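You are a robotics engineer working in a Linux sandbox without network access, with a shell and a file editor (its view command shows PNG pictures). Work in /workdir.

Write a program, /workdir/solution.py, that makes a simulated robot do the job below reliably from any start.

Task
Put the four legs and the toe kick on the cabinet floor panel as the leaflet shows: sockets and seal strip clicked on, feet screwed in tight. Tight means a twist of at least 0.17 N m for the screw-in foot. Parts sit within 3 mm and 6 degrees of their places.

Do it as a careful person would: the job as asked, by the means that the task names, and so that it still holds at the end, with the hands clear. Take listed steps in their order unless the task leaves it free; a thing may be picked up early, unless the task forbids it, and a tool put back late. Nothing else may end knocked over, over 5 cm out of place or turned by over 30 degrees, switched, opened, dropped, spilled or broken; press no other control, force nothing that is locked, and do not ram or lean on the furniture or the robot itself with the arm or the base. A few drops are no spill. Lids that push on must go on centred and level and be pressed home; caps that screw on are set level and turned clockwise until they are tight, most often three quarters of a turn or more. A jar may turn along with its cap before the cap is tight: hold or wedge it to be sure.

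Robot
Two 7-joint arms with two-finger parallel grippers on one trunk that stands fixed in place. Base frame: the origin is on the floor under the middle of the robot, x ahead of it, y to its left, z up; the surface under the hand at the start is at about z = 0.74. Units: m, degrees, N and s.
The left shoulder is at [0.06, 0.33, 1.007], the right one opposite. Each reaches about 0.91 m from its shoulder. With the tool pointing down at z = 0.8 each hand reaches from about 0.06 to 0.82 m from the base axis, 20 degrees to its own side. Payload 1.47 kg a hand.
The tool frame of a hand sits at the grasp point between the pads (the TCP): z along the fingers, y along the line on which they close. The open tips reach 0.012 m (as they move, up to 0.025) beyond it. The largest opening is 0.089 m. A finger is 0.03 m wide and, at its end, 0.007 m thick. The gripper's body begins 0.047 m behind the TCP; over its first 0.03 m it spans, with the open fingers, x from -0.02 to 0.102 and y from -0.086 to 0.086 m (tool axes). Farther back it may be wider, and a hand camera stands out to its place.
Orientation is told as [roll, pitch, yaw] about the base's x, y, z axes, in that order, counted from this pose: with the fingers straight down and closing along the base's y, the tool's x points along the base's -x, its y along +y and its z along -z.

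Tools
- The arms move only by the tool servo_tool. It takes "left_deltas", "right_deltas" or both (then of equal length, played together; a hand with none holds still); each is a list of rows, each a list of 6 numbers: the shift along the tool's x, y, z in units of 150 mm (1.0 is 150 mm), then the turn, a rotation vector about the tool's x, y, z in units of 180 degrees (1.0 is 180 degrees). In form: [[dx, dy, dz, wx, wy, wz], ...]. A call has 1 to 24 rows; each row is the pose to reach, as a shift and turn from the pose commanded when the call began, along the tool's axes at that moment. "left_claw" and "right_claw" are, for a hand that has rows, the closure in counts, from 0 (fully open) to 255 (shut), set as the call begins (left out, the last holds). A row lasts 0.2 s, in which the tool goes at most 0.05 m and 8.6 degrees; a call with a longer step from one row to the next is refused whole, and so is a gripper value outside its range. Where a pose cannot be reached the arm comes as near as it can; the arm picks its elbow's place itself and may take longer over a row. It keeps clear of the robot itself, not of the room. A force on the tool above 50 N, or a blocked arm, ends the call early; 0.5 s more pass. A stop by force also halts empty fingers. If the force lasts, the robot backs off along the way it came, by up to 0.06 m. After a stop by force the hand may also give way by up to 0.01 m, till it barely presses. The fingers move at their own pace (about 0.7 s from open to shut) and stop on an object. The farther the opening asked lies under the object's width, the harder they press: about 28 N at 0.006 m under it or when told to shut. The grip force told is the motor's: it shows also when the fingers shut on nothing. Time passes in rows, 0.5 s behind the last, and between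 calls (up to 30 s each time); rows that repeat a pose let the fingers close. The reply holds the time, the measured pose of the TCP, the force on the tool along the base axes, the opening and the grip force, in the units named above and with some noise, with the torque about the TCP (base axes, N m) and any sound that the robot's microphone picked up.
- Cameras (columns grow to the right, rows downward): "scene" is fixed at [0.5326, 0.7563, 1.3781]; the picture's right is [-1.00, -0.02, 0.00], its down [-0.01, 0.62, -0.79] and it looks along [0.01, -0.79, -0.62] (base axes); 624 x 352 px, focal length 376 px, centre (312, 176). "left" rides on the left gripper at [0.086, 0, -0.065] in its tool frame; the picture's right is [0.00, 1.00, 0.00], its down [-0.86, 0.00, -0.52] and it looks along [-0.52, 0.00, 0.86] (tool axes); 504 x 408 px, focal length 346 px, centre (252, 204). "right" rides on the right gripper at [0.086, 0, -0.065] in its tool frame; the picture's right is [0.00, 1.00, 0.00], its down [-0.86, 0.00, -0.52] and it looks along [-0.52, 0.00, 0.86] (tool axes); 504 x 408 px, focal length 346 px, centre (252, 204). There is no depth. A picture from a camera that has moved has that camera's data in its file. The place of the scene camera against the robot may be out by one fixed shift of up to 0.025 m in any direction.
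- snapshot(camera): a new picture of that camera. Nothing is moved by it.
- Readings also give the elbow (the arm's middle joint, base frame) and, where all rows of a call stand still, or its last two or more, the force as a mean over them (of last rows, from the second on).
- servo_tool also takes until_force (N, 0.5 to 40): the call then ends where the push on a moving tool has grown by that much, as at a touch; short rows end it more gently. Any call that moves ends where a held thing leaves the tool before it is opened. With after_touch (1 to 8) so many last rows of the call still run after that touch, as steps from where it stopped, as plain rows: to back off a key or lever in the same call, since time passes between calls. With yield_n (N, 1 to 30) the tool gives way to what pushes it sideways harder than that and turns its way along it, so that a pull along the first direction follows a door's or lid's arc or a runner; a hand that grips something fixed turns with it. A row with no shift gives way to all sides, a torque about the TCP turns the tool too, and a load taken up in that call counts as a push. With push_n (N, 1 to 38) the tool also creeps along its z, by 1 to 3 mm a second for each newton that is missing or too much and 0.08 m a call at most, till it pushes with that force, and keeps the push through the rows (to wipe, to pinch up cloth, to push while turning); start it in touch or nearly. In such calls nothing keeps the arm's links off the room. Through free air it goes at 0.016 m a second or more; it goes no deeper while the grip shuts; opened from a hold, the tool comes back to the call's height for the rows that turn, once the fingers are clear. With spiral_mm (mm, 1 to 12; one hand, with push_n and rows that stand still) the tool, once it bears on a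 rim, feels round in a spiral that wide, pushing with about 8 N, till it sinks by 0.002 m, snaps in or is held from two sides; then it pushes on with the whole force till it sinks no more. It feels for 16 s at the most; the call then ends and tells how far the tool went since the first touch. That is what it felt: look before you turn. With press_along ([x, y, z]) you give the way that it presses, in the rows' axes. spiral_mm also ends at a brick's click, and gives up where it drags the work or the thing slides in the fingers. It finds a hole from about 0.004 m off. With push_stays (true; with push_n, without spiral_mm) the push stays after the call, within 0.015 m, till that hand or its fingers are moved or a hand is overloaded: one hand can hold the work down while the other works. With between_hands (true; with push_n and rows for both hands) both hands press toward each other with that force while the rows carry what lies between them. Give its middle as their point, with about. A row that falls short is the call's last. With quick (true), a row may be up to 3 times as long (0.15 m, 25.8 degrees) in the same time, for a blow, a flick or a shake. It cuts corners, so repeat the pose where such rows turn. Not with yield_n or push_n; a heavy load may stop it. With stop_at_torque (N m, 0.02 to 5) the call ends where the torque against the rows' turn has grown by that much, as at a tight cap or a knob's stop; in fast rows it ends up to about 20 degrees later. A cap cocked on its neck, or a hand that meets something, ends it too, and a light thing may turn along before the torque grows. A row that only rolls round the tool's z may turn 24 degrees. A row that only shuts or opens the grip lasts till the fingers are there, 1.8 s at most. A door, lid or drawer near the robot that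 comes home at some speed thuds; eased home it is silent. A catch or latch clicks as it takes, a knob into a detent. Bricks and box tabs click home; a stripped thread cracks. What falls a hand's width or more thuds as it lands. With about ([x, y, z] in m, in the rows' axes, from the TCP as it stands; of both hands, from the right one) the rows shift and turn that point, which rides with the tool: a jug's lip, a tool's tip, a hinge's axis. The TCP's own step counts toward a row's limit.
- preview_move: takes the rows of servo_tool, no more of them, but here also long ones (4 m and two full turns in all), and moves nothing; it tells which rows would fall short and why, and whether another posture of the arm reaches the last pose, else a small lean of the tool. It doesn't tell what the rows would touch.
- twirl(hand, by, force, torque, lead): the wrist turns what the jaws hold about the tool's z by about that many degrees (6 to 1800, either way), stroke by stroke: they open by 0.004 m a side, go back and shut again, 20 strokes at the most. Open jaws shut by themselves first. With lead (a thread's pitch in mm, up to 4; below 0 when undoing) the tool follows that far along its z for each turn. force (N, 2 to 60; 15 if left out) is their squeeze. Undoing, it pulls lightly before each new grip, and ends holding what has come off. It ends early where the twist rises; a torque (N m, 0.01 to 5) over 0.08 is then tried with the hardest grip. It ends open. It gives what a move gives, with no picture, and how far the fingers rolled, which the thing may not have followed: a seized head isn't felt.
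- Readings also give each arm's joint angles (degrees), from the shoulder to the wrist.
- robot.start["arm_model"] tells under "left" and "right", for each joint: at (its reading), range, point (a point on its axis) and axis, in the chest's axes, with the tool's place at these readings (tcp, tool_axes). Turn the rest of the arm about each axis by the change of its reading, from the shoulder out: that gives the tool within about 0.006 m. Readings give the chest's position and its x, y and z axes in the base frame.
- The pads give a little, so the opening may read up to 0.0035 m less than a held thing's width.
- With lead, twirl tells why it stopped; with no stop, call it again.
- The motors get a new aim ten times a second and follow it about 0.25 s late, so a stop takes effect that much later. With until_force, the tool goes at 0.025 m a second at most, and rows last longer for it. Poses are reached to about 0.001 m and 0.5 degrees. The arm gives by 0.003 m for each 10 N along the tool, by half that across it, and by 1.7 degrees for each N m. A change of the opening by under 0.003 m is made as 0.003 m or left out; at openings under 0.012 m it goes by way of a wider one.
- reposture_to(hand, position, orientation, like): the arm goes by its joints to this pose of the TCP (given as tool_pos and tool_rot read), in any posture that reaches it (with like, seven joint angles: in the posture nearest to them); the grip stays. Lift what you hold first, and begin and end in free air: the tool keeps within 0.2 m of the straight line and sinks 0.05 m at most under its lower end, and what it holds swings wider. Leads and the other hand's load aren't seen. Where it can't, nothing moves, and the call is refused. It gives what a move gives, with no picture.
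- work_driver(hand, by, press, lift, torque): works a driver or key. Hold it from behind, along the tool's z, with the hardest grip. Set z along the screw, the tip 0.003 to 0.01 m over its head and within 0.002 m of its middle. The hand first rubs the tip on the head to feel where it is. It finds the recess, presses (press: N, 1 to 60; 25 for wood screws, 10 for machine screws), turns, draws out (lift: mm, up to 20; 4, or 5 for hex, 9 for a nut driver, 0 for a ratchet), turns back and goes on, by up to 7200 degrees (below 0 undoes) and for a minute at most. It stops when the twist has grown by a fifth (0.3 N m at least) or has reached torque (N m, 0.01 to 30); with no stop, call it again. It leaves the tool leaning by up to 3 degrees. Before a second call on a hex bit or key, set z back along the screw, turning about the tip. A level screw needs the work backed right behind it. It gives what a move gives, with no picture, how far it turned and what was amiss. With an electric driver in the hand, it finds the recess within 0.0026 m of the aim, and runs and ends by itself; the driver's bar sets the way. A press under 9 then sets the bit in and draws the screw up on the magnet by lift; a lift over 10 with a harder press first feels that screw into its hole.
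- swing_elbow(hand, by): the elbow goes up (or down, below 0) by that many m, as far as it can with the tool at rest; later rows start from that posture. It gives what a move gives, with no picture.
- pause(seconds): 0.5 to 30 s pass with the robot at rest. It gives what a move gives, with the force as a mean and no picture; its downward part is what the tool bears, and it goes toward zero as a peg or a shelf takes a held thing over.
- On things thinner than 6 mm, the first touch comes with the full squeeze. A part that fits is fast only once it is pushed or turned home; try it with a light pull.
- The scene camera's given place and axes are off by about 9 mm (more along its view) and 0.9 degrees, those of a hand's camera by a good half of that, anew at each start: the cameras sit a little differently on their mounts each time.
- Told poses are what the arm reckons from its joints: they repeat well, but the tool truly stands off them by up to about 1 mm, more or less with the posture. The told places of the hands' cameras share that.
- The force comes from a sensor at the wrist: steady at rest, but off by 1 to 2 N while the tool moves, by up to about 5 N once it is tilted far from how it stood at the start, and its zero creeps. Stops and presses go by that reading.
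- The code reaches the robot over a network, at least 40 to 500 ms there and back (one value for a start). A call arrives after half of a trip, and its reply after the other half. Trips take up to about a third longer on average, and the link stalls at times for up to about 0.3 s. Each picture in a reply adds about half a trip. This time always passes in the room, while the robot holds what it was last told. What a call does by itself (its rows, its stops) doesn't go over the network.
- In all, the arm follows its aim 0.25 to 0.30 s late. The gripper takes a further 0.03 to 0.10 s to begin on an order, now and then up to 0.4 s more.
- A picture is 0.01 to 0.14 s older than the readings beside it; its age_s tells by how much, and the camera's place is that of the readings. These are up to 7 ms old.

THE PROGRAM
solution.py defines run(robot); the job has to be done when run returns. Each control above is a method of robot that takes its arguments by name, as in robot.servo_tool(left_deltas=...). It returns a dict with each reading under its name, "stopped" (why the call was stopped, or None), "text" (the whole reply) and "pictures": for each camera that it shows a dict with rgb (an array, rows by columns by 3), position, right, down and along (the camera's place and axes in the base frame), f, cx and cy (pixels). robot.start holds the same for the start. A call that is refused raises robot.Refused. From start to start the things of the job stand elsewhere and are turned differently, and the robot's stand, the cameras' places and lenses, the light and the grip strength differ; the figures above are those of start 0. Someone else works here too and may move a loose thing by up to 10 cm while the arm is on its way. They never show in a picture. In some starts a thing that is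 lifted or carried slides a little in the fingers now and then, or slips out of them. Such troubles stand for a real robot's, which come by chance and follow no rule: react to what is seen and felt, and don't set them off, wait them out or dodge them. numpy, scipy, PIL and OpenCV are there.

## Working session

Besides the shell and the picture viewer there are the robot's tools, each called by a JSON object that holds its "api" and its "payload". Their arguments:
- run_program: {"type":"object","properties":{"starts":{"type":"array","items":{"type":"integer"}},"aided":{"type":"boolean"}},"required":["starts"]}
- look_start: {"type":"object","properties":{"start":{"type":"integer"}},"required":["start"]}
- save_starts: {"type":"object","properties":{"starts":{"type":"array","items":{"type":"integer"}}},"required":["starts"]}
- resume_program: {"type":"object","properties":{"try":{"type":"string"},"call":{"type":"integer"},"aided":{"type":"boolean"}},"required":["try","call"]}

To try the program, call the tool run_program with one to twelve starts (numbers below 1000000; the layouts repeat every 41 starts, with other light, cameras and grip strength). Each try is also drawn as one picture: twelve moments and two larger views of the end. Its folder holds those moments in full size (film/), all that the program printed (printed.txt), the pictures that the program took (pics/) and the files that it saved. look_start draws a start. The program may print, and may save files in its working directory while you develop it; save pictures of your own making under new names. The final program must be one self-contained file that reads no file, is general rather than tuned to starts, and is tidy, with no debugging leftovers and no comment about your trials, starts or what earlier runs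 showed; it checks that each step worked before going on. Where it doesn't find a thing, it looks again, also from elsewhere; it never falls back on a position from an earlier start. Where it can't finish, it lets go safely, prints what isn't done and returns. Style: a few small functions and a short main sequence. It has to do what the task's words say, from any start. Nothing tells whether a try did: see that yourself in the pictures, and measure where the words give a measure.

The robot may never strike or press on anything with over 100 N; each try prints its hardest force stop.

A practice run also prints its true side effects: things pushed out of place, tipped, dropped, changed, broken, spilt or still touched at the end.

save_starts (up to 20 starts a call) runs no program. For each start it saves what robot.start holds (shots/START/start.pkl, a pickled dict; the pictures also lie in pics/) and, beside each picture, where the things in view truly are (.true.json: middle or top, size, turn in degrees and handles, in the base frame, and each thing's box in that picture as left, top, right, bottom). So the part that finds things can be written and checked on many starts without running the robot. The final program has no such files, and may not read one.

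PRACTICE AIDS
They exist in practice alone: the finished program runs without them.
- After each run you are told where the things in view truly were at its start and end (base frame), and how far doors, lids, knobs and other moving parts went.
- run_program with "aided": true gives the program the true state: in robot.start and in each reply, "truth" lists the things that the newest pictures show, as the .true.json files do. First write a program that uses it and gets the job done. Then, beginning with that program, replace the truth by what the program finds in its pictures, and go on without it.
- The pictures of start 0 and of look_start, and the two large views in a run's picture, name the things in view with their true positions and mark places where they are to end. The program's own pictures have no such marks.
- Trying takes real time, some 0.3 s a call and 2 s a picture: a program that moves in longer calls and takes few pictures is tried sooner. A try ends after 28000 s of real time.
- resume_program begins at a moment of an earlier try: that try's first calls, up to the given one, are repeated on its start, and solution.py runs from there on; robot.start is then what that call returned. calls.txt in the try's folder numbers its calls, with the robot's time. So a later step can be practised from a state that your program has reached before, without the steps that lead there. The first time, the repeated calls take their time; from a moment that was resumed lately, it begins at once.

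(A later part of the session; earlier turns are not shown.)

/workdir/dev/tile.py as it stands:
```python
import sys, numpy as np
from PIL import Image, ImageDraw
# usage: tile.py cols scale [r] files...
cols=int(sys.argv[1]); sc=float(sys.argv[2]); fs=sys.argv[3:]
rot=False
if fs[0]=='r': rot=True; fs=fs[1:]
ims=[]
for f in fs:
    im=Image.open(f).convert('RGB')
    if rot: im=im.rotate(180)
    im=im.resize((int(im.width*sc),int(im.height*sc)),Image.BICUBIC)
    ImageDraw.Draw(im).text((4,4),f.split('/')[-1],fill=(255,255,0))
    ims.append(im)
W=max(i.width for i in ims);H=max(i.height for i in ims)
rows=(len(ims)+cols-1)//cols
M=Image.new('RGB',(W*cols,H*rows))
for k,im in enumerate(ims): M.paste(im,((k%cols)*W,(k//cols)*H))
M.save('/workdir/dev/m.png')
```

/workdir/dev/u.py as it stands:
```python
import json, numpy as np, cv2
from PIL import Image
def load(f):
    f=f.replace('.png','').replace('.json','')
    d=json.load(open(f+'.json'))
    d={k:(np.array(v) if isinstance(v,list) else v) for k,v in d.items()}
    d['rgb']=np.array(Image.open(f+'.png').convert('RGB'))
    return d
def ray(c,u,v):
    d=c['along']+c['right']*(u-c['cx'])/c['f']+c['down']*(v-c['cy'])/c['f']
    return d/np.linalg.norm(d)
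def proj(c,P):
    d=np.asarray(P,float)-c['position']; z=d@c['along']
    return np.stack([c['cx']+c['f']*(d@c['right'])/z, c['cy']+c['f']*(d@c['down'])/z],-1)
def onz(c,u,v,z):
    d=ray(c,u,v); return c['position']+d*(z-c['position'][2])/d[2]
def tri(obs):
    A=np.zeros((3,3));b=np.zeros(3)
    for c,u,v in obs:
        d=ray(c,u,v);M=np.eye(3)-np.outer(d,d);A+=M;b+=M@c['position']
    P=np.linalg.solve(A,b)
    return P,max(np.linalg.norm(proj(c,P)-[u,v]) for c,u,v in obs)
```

View /workdir/dev/m.png

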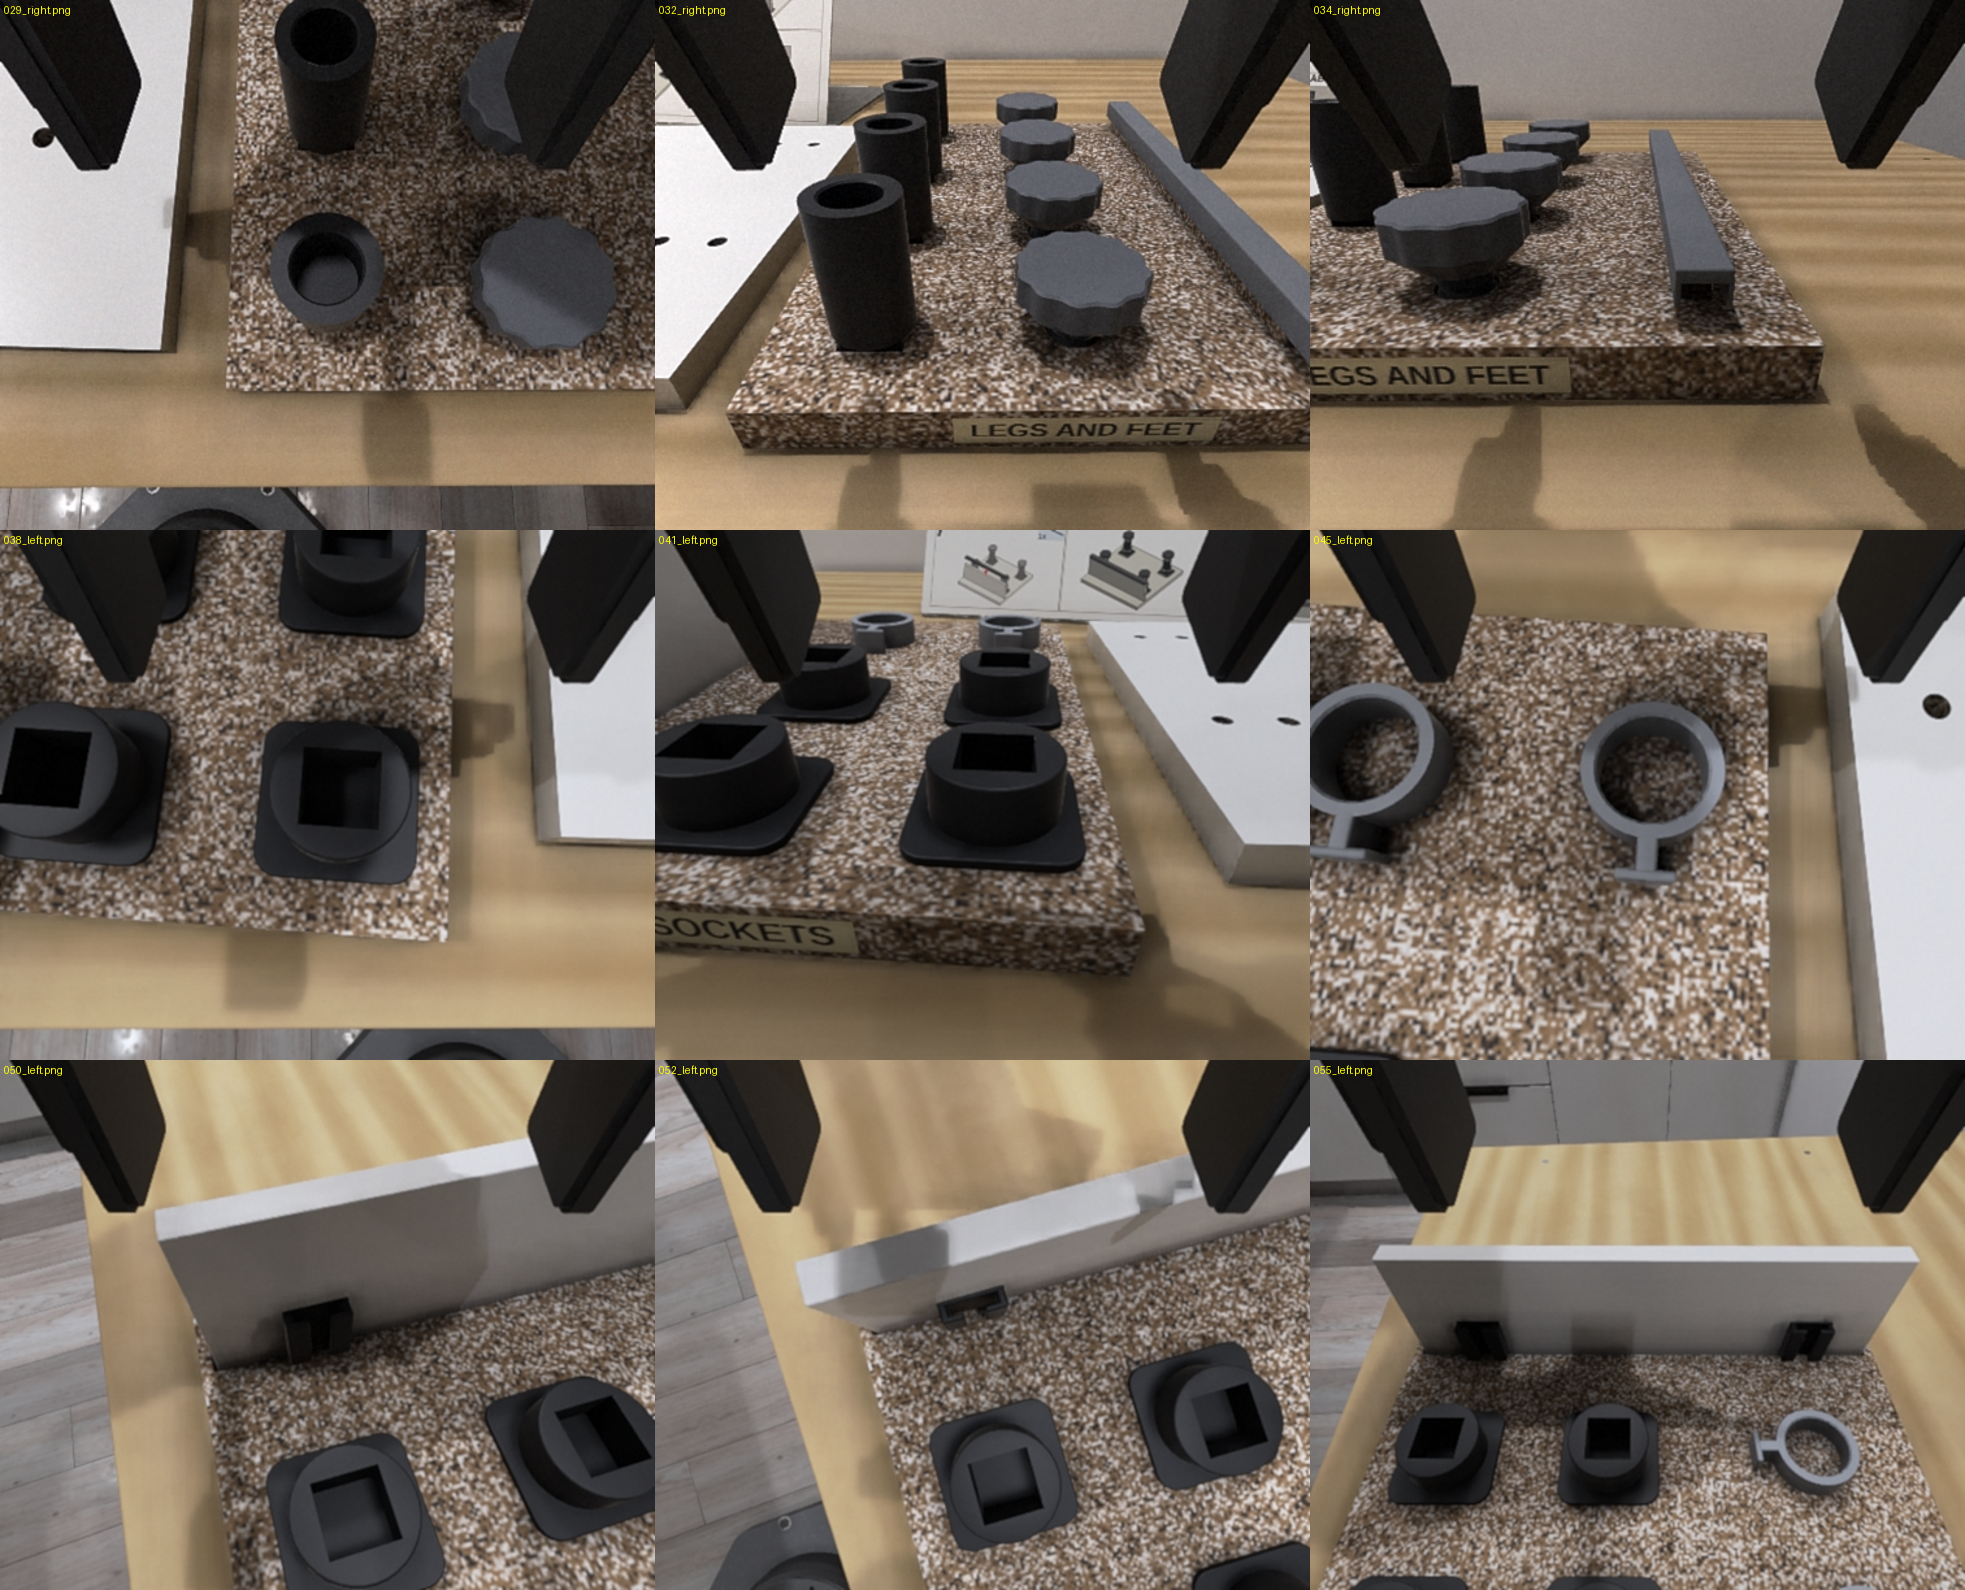

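View /workdir/runs/005_start0/film.png

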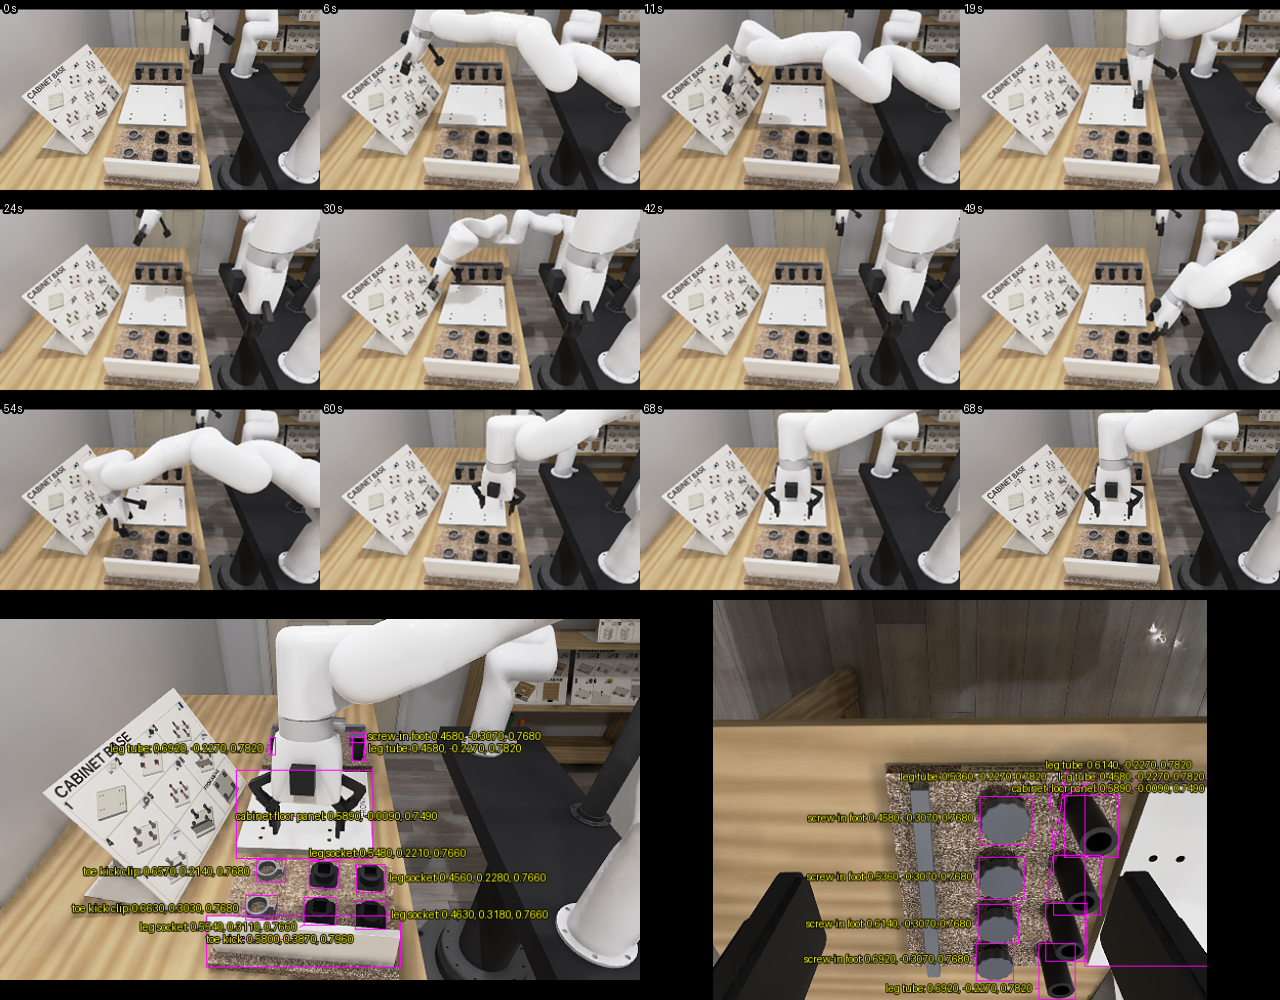

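```bash
cd /workdir; ls runs/005_start0/film; python3 - <<'E'
import sys; sys.path.insert(0,'/workdir/dev')
from u import *
def ortho(c,ctr,z,half,res=0.0002,yaw=0):
    n=int(2*half/res); g=(np.arange(n)-n/2+0.5)*res
    A,B=np.meshgrid(-g,-g,indexing='ij')
    cs,sn=np.cos(np.radians(yaw)),np.sin(np.radians(yaw))
    P=np.stack([ctr[0]+cs*A-sn*B,ctr[1]+sn*A+cs*B,0*A+z],-1)
    uv=proj(c,P).astype(np.float32)-0.5
    im=cv2.remap(c['rgb'],uv[...,0],uv[...,1],cv2.INTER_CUBIC)
    im=(255*(im/255.)**0.6).astype(np.uint8).copy()
    for k in range(-int(half/0.01),int(half/0.01)+1):
        p=int(n/2+k*0.01/res)
        for q in range(-int(half/0.01),int(half/0.01)+1):
            cv2.drawMarker(im,(p,int(n/2+q*0.01/res)),(255,0,0) if k or q else (0,255,0),cv2.MARKER_CROSS,7)
    return im
d='/workdir/runs/005_start0/pics/'
ims=[ortho(load(d+'038_left'),(0.456,0.228),0.784,0.04,yaw=-4),ortho(load(d+'045_left'),(0.657,0.214),0.776,0.04,yaw=-4),ortho(load(d+'029_right'),(0.458,-0.227),0.819,0.04),ortho(load(d+'029_right'),(0.458,-0.307),0.791,0.04),
ortho(load(d+'052_left'),(0.475,0.39),0.79,0.04,yaw=-4),ortho(load(d+'052_left'),(0.455,0.40),0.844,0.04,yaw=-4),ortho(load(d+'038_left'),(0.456,0.228),0.764,0.04,yaw=-4),ortho(load(d+'034_right'),(0.44,-0.387),0.781,0.04)]
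Image.fromarray(np.vstack([np.hstack(ims[:4]),np.hstack(ims[4:])])).save('/workdir/dev/m.png')
E
```

```text
00_0s.png
01_6s.png
02_11s.png
03_19s.png
04_24s.png
05_30s.png
06_42s.png
07_49s.png
08_54s.png
09_60s.png
10_68s.png
11_68s.png
```

View /workdir/dev/m.png

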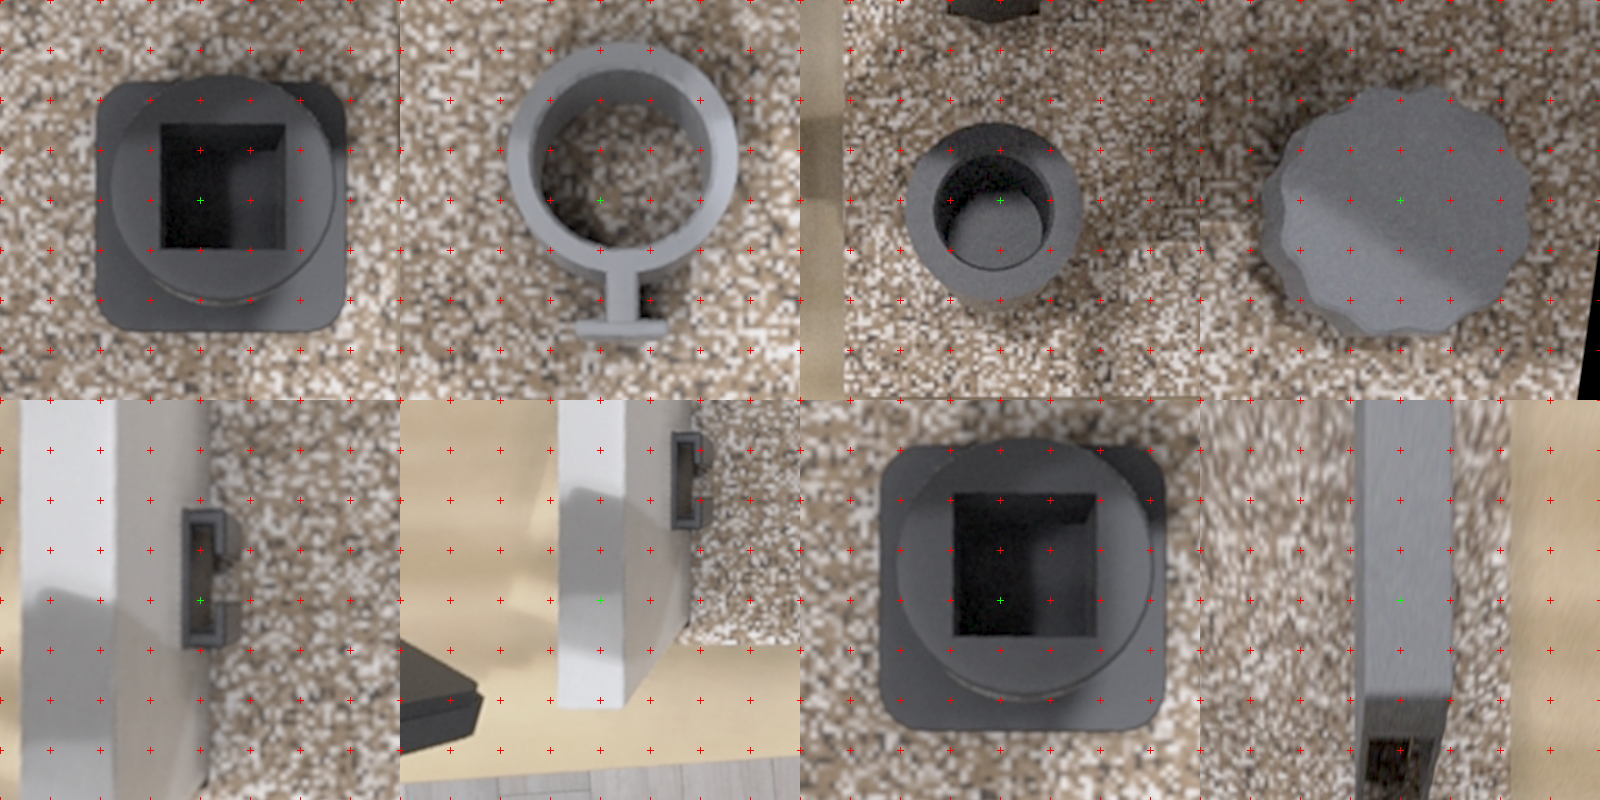

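```bash
cd /workdir; cat > dev/proxy.py <<'E'

# ---------------------------------------------------------------- dev logging
class Logged:
    KEYS = ('tool_pos', 'tool_rot', 'contact_force', 'ft_torque', 'grip_width', 'grasp_force', 'joint angles')
    def __init__(self, robot):
        self._r = robot; self.start = robot.start; self.Refused = robot.Refused
        self.n = 0; self.f = open('log.txt', 'w')
        global LOG
        LOG = self
    def note(self, *a):
        with np.printoptions(precision=4, suppress=True, linewidth=250):
            print('#', *a, file=self.f, flush=True)
    def __getattr__(self, name):
        fn = getattr(self._r, name)
        def call(**kw):
            try:
                r = fn(**kw)
            except Exception as e:
                self.note('REFUSED', name, e); raise
            self.n += 1
            args = {k: (len(v) if k.endswith('deltas') else (np.round(v, 4).tolist() if isinstance(v, (list, float)) else v)) for k, v in kw.items()}
            s = f"{self.n} {name} {args}"
            sides = [h for h in ('left', 'right') if h + '_deltas' in kw or kw.get('hand') == h] or (['left', 'right'] if name == 'pause' else [])
            if 't' in r:
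                s += f" t={r['t']}"
                for h in sides:
                    s += ' | ' + ' '.join(str(r.get(h + '_' + k)).replace(' ', '') for k in self.KEYS)
            extra = [l for l in r['text'].split('\n') if not l.startswith(('t:', 'left_', 'right_', 'chest', 'taken')) and 'joints allow' not in l]
            if r.get('stopped'): s += f" STOP<{r['stopped']}>"
            if extra: s += ' >> ' + ' / '.join(extra)
            print(s, file=self.f, flush=True)
            return r
        return call
E
cat > dev/lib1.py <<'E'
import time, pickle
import numpy as np
from scipy.spatial.transform import Rotation as Rot
DOWN = np.diag([-1.0, 1.0, -1.0])
def rot(roll=0., pitch=0., yaw=0.):
    return Rot.from_euler('xyz', [roll, pitch, yaw], degrees=True).as_matrix() @ DOWN
class Arm:
    def __init__(s, robot, side):
        s.robot, s.side = robot, side
        s.take(robot.start)
    def take(s, r):
        s.last = r
        s.p = np.array(r[s.side+'_tool_pos']); s.R = rot(*r[s.side+'_tool_rot'])
        s.F = np.array(r[s.side+'_contact_force']); s.w = r[s.side+'_grip_width']
        return r
    def row(s, p, R):
        return list(s.R.T @ (np.asarray(p)-s.p)/0.15) + list(Rot.from_matrix(s.R.T @ R).as_rotvec()/np.pi)
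    def call(s, rows, claw=None, **kw):
        kw[s.side+'_deltas'] = [[float(v) for v in r] for r in rows]
        if claw is not None: kw[s.side+'_claw'] = int(claw)
        return s.take(s.robot.servo_tool(**kw))
    def go(s, p=None, R=None, claw=None, step=0.045, turn=8.0, hold=0, **kw):
        p = s.p if p is None else np.asarray(p, float); R = s.R if R is None else R
        while True:
            rv = Rot.from_matrix(s.R.T @ R).as_rotvec()
            n = max(1, int(np.ceil(max(np.linalg.norm(p-s.p)/step, np.degrees(np.linalg.norm(rv))/turn))))
            poses = [(s.p+(p-s.p)*k/n, s.R @ Rot.from_rotvec(rv*k/n).as_matrix()) for k in range(1, n+1)] + [(p,R)]*hold
            r = s.call([s.row(*q) for q in poses[:24]], claw, **kw)
            if n <= 24 or r['stopped']: return r
    def fine(s, p, R, k=2):
        s.go(p, R)
        for _ in range(k): s.go(p, R)
    def look(s, target, dist, R):
        along = R @ np.array([-0.516,0,0.857]); cam = np.asarray(target) - dist*along
        return s.go(cam - R @ np.array([0.086,0,-0.065]), R, hold=1)
    def snap(s):
        return s.robot.snapshot(camera=s.side)['pictures'][s.side]
    def claw(s, c, n=1):
        return s.call([[0]*6]*n, c)
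E
cat dev/lib1.py dev/proxy.py > solution.py; cat >> solution.py <<'E'
def run(robot):
    robot=Logged(robot)
    L, Rr = Arm(robot,'left'), Arm(robot,'right')
    L.go([0.32,0.42,1.05],rot(0,0,90))
    Rr.go([0.32,-0.42,1.05],rot(0,0,-90))
    data=[]
    for A,sg in ((L,1),(Rr,-1)):
        C=np.array([0.589,-0.009,0.758])
        for yaw in (10,55,100,145,190):
            A.go([0.55,0.02*sg,0.97],rot(0,0,sg*yaw),hold=1); data.append((A.side,A.p,A.R,A.snap()))
        for r,p,y,d in ((0,25,120,0.33),(15,10,90,0.3),(-15,10,90,0.3),(0,-10,60,0.3),(0,25,20,0.33),(0,0,20,0.25)):
            A.look(C,d,rot(r,p,sg*y)); data.append((A.side,A.p,A.R,A.snap()))
        for dx,dy in ((-0.058,0.105),(-0.058,-0.105),(0.105,0.105*sg)):
            A.fine(C+[dx,dy,0.06],rot(0,0,sg*40),3); data.append((A.side,A.p,A.R,A.snap()))
        for c in (60,120,180,255,0):
            A.claw(c); A.snap()
        A.go([0.32,0.42*sg,1.05],rot(0,0,90*sg))
    pickle.dump(data,open('cal.pkl','wb'))
E
```

```text
(no output)
```

{"api": "run_program", "payload": {"starts": [0]}}

```text
start 0: the program ran to its end; ended at 133 s after 98 calls; force stops 0; side effects: none; picture: runs/006_start0/film.png
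truly, at the start (base frame, m): cabinet floor panel middle [0.589, -0.009, 0.749], turned -92.0 degrees; leg tube middle [0.458, -0.227, 0.782], turned -90.0 degrees; leg tube middle [0.536, -0.227, 0.782], turned -90.0 degrees; leg tube middle [0.614, -0.227, 0.782], turned -90.0 degrees; leg tube middle [0.692, -0.227, 0.782], turned -90.0 degrees; toe kick clip middle [0.663, 0.303, 0.768], turned -94.0 degrees; toe kick clip middle [0.657, 0.214, 0.768], turned -94.0 degrees; toe kick middle [0.58, 0.387, 0.796], turned 176.0 degrees; leg socket middle [0.463, 0.318, 0.766], turned -94.0 degrees; screw-in foot middle [0.458, -0.307, 0.768], turned -90.0 degrees; leg socket middle [0.456, 0.228, 0.766], turned -94.0 degrees; screw-in foot middle [0.536, -0.307, 0.768], turned -90.0 degrees; leg socket middle [0.554, 0.311, 0.766], turned -94.0 degrees; screw-in foot middle [0.614, -0.307, 0.768], turned -90.0 degrees; leg socket middle [0.548, 0.221, 0.766], turned -94.0 degrees; screw-in foot middle [0.692, -0.307, 0.768], turned -90.0 degrees
truly, at the end (base frame, m): cabinet floor panel middle [0.589, -0.009, 0.749], turned -92.0 degrees; leg tube middle [0.458, -0.227, 0.782], turned -90.0 degrees; leg tube middle [0.536, -0.227, 0.782], turned -90.0 degrees; leg tube middle [0.614, -0.227, 0.782], turned -90.0 degrees; leg tube middle [0.692, -0.227, 0.782], turned -90.0 degrees; toe kick clip middle [0.663, 0.303, 0.768], turned -94.0 degrees; toe kick clip middle [0.657, 0.214, 0.768], turned -94.0 degrees; toe kick middle [0.58, 0.387, 0.796], turned 176.0 degrees; leg socket middle [0.463, 0.318, 0.766], turned -94.0 degrees; screw-in foot middle [0.458, -0.307, 0.768], turned -90.0 degrees; leg socket middle [0.456, 0.228, 0.766], turned -94.0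 degrees; screw-in foot middle [0.536, -0.307, 0.768], turned -90.0 degrees; leg socket middle [0.554, 0.311, 0.766], turned -94.0 degrees; screw-in foot middle [0.614, -0.307, 0.768], turned -90.0 degrees; leg socket middle [0.548, 0.221, 0.766], turned -94.0 degrees; screw-in foot middle [0.692, -0.307, 0.768], turned -90.0 degrees
```

```bash
cd /workdir; ls runs/006_start0; grep -v snapshot runs/006_start0/log.txt | sed 's/servo_tool//; s/_deltas//' | cut -c1-230 | head -42; python3 dev/tile.py 5 0.75 $(ls runs/006_start0/pics/*_left.png | tail -n +2)
```

```text
cal.pkl
calls.txt
film
film.png
log.txt
pics
printed.txt
solution.py
1  {'left': 12} t=3.2 | [0.3189,0.4202,1.0501] [-0.2,0.2,90.2] [0.6,-0.2,0.2] [0.03,0.08,0.0] 0.0888 0.1 [7.2,-43.7,-18.2,137.7,-12.3,84.4,-94.9]
2  {'right': 12} t=6.5 | [0.32,-0.4197,1.0503] [0.1,-0.1,-90.1] [0.2,0.5,0.2] [-0.06,0.02,0.03] 0.0888 0.0 [41.5,-57.0,-36.6,135.6,-30.2,94.6,-73.1]
3  {'left': 12} t=10.5 | [0.5494,0.0193,0.9673] [0.4,0.4,9.8] [0.3,-0.1,-0.2] [0.02,0.04,0.0] 0.0888 0.1 [34.5,21.8,-2.6,88.2,1.0,70.5,-138.4]
5  {'left': 7} t=13.2 | [0.5501,0.0209,0.9704] [-0.2,0.1,55.2] [-0.1,-0.3,-0.2] [0.03,-0.03,0.0] 0.0888 0.0 [38.3,21.2,-7.4,88.9,3.0,69.9,-94.5]
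7  {'left': 7} t=16.7 | [0.5501,0.0192,0.9697] [-0.2,0.1,99.8] [0.1,-0.2,0.4] [0.03,0.02,-0.01] 0.0888 0.1 [44.7,21.9,-15.2,88.7,5.9,70.0,-51.6]
9  {'left': 7} t=19.3 | [0.5502,0.0201,0.9703] [0.2,-0.1,144.9] [0.2,0.0,0.1] [0.0,0.03,0.0] 0.0888 0.1 [48.5,22.5,-20.1,88.3,8.2,70.7,-8.0]
11  {'left': 7} t=22.0 | [0.5497,0.0196,0.97] [-0.2,0.3,-169.9] [-0.1,-0.2,0.2] [0.03,-0.02,0.0] 0.0888 0.0 [55.0,23.4,-27.9,88.6,11.0,70.6,35.5]
13  {'left': 11} t=25.5 | [0.5815,0.0049,0.991] [-0.1,25.0,120.0] [-0.1,-0.7,-1.7] [0.01,-0.07,0.02] 0.0888 0.0 [42.1,13.0,-14.7,104.7,23.7,43.3,-46.2]
15  {'left': 7} t=28.2 | [0.6291,-0.0368,0.9562] [12.9,11.6,94.2] [0.3,-0.4,-0.6] [0.03,0.05,-0.03] 0.0888 0.1 [27.8,63.0,-5.9,22.5,21.8,100.0,-59.5] >> left hand out of reach, approached as far as the arm can: row 6 (row 6: the a
17  {'left': 5} t=30.7 | [0.5391,-0.0452,0.9538] [-15.3,10.2,90.2] [0.4,-1.1,-0.7] [0.12,0.03,0.02] 0.0888 0.1 [59.0,16.1,-22.3,106.4,6.6,40.6,-54.3]
19  {'left': 6} t=33.2 | [0.539,-0.0961,0.935] [0.4,-10.1,59.7] [0.4,0.3,0.8] [-0.07,0.07,0.02] 0.0888 0.1 [54.8,40.1,-15.6,66.5,0.1,77.0,-77.8]
21  {'left': 8} t=35.9 | [0.5911,-0.0205,0.9805] [1.9,18.6,28.2] [0.4,-0.3,-0.2] [0.04,0.06,-0.02] 0.0888 0.1 [27.9,58.7,-1.9,25.1,16.4,108.1,-121.9] >> left hand out of reach, approached as far as the arm can: row 6 (row 6: the a
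23  {'left': 4} t=38.3 | [0.5482,-0.0236,0.9071] [-0.1,0.0,19.6] [0.3,0.2,0.1] [-0.03,0.04,0.01] 0.0888 0.0 [43.5,28.8,-9.6,88.3,5.3,63.3,-127.7]
25  {'left': 4} t=40.4 | [0.5309,0.0961,0.8184] [-0.3,-0.1,40.1] [0.2,-0.1,-0.2] [0.01,0.03,0.01] 0.0888 0.0 [41.6,22.4,-16.1,114.9,8.8,43.5,-119.7]
26  {'left': 1} t=41.6 | [0.5314,0.096,0.8172] [0.5,-0.1,40.0] [0.2,0.0,0.3] [0.0,0.02,0.01] 0.0888 0.0 [41.7,23.0,-16.2,114.0,8.5,44.5,-119.3]
27  {'left': 1} t=42.7 | [0.5308,0.0964,0.8184] [0.1,0.2,40.0] [0.3,0.1,0.1] [-0.02,0.03,0.01] 0.0888 0.1 [41.4,22.7,-16.0,114.3,8.9,44.3,-119.8]
28  {'left': 1} t=43.7 | [0.5306,0.0962,0.8183] [-0.2,-0.2,40.0] [0.0,-0.5,0.0] [0.07,0.0,0.01] 0.0888 0.1 [41.6,22.5,-16.1,114.8,8.7,43.6,-119.6]
30  {'left': 5} t=46.1 | [0.5321,-0.1145,0.8183] [0.2,-0.3,40.1] [0.6,0.3,0.0] [-0.03,0.07,0.01] 0.0888 0.0 [50.8,44.5,-10.5,77.9,8.3,58.4,-101.0]
31  {'left': 1} t=47.1 | [0.5303,-0.114,0.8176] [-0.4,0.2,40.0] [0.3,-0.1,0.2] [0.01,0.04,0.01] 0.0888 0.0 [50.6,43.8,-10.2,79.3,8.6,57.3,-101.5]
32  {'left': 1} t=48.2 | [0.5317,-0.1139,0.8177] [0.3,0.3,40.0] [0.1,-0.1,0.0] [0.01,0.01,0.01] 0.0888 0.0 [50.3,44.6,-10.1,77.8,8.6,58.7,-101.5]
33  {'left': 1} t=49.2 | [0.5304,-0.1138,0.8186] [0.0,-0.1,40.0] [0.3,0.1,0.1] [-0.02,0.04,0.0] 0.0888 0.0 [50.7,44.0,-10.3,78.7,8.3,58.0,-101.2]
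35  {'left': 6} t=51.8 | [0.6943,0.0963,0.8175] [0.0,-0.1,40.0] [0.6,-0.1,-0.2] [0.02,0.07,0.01] 0.0888 0.1 [27.4,51.3,-11.7,66.3,10.1,63.3,-124.6]
36  {'left': 1} t=52.9 | [0.6935,0.0957,0.8186] [0.0,-0.1,40.0] [0.4,-0.2,0.1] [0.02,0.06,0.01] 0.0888 0.0 [27.5,51.0,-11.7,66.7,10.1,63.2,-124.6]
37  {'left': 1} t=53.9 | [0.6943,0.0961,0.8174] [0.1,-0.1,40.0] [0.1,-0.5,0.0] [0.07,0.02,0.01] 0.0888 0.1 [27.4,51.3,-11.7,66.3,10.1,63.3,-124.6]
38  {'left': 1} t=54.9 | [0.6943,0.0956,0.8185] [-0.4,0.2,40.0] [0.0,-0.1,-0.3] [0.01,-0.01,0.0] 0.0888 0.1 [27.1,51.0,-11.4,66.6,10.4,63.0,-124.8]
40  {'left': 1, 'left_claw': 60} t=56.6 | [0.6944,0.0956,0.8185] [-0.4,0.2,40.0] [-0.2,-0.1,-0.4] [0.02,-0.02,0.0] 0.0681 0.0 [27.2,51.1,-11.4,66.6,10.4,63.1,-124.8]
42  {'left': 1, 'left_claw': 120} t=58.3 | [0.6944,0.0956,0.8185] [-0.4,0.2,40.0] [0.0,0.2,-0.2] [-0.03,-0.01,0.0] 0.0466 0.1 [27.2,51.1,-11.4,66.6,10.4,63.1,-124.8]
44  {'left': 1, 'left_claw': 180} t=60.1 | [0.6944,0.0956,0.8185] [-0.4,0.2,40.0] [0.2,0.0,-0.4] [-0.01,0.02,0.0] 0.0259 0.1 [27.2,51.1,-11.4,66.6,10.4,63.1,-124.8]
46  {'left': 1, 'left_claw': 255} t=61.9 | [0.6944,0.0956,0.8185] [-0.4,0.2,40.0] [0.0,-0.1,-0.2] [0.01,-0.01,0.0] 0.0 22.3 [27.2,51.1,-11.4,66.6,10.4,63.1,-124.8]
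48  {'left': 1, 'left_claw': 0} t=64.0 | [0.6944,0.0956,0.8185] [-0.4,0.2,40.0] [-0.1,-0.3,-0.4] [0.04,-0.01,0.0] 0.0888 0.0 [27.2,51.1,-11.4,66.6,10.4,63.1,-124.8]
50  {'left': 13} t=68.9 | [0.3213,0.4198,1.0516] [0.2,0.0,89.9] [-0.1,-0.1,0.1] [0.02,-0.01,0.0] 0.0888 0.0 [16.0,-45.0,-23.6,136.6,-16.5,86.2,-90.1]
51  {'right': 12} t=72.9 | [0.5493,-0.0204,0.9698] [0.1,0.0,-9.9] [-0.2,0.3,0.0] [-0.03,-0.02,0.01] 0.0888 0.0 [72.3,30.1,-52.2,88.1,24.5,73.8,-153.0]
53  {'right': 7} t=75.7 | [0.5501,-0.02,0.9701] [0.1,0.0,-55.0] [-0.3,0.2,0.3] [-0.03,-0.02,0.02] 0.0888 0.0 [77.3,34.7,-60.9,87.3,30.9,76.2,-111.7]
55  {'right': 7} t=79.2 | [0.5503,-0.0195,0.9704] [-0.2,-0.1,-99.9] [-0.2,-0.1,0.4] [0.01,-0.02,0.0] 0.0888 0.1 [80.7,40.1,-68.8,86.0,37.6,79.8,-70.4]
57  {'right': 7} t=82.0 | [0.5498,-0.0197,0.9694] [-0.1,0.0,-145.3] [-0.1,0.1,0.4] [-0.02,0.0,0.01] 0.0888 0.1 [83.2,44.8,-75.1,86.0,43.5,82.5,-28.1]
59  {'right': 7} t=84.6 | [0.5495,-0.0204,0.9701] [0.0,0.0,170.2] [-0.2,0.1,0.3] [-0.01,-0.04,0.01] 0.0888 0.0 [84.8,50.5,-81.8,85.5,49.9,86.6,13.2]
61  {'right': 11} t=88.2 | [0.5818,-0.0223,0.9916] [-0.1,25.0,-120.1] [0.2,0.0,-0.1] [0.01,0.03,0.01] 0.0888 0.0 [88.9,31.5,-75.9,103.3,56.5,59.1,-66.3]
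63  {'right': 6} t=90.7 | [0.5392,0.0269,0.9524] [15.1,10.0,-90.1] [0.1,0.2,0.5] [-0.04,0.04,0.0] 0.0888 0.0 [99.9,36.6,-75.5,106.1,46.4,52.0,-81.0]
65  {'right': 5} t=92.9 | [0.6273,0.0265,0.9527] [-11.8,9.8,-89.8] [-0.5,-0.6,-0.3] [0.09,-0.08,-0.03] 0.0888 0.1 [36.8,63.9,-45.5,26.5,53.3,104.6,-70.7] >> right hand out of reach, approached as far as the arm can: row 4 (row 4: 
67  {'right': 6} t=95.4 | [0.5385,0.0785,0.9349] [0.1,-9.9,-60.0] [-0.5,0.5,0.6] [-0.06,-0.06,0.0] 0.0888 0.1 [80.4,51.6,-62.7,71.3,34.7,80.6,-96.4]
69  {'right': 8} t=98.2 | [0.5947,-0.0034,0.9835] [-1.5,20.3,-25.9] [-0.4,-0.1,-0.6] [0.01,-0.01,0.0] 0.0888 0.0 [32.0,61.3,-36.0,22.6,45.9,114.8,-131.3] >> right hand out of reach, approached as far as the arm can: row 7 (row 7: 
71  {'right': 4} t=100.5 | [0.5477,0.0067,0.9069] [0.1,0.2,-19.9] [-0.2,0.5,-0.1] [-0.05,-0.03,0.02] 0.0888 0.0 [75.3,38.8,-54.5,89.7,33.3,69.1,-145.5]
```

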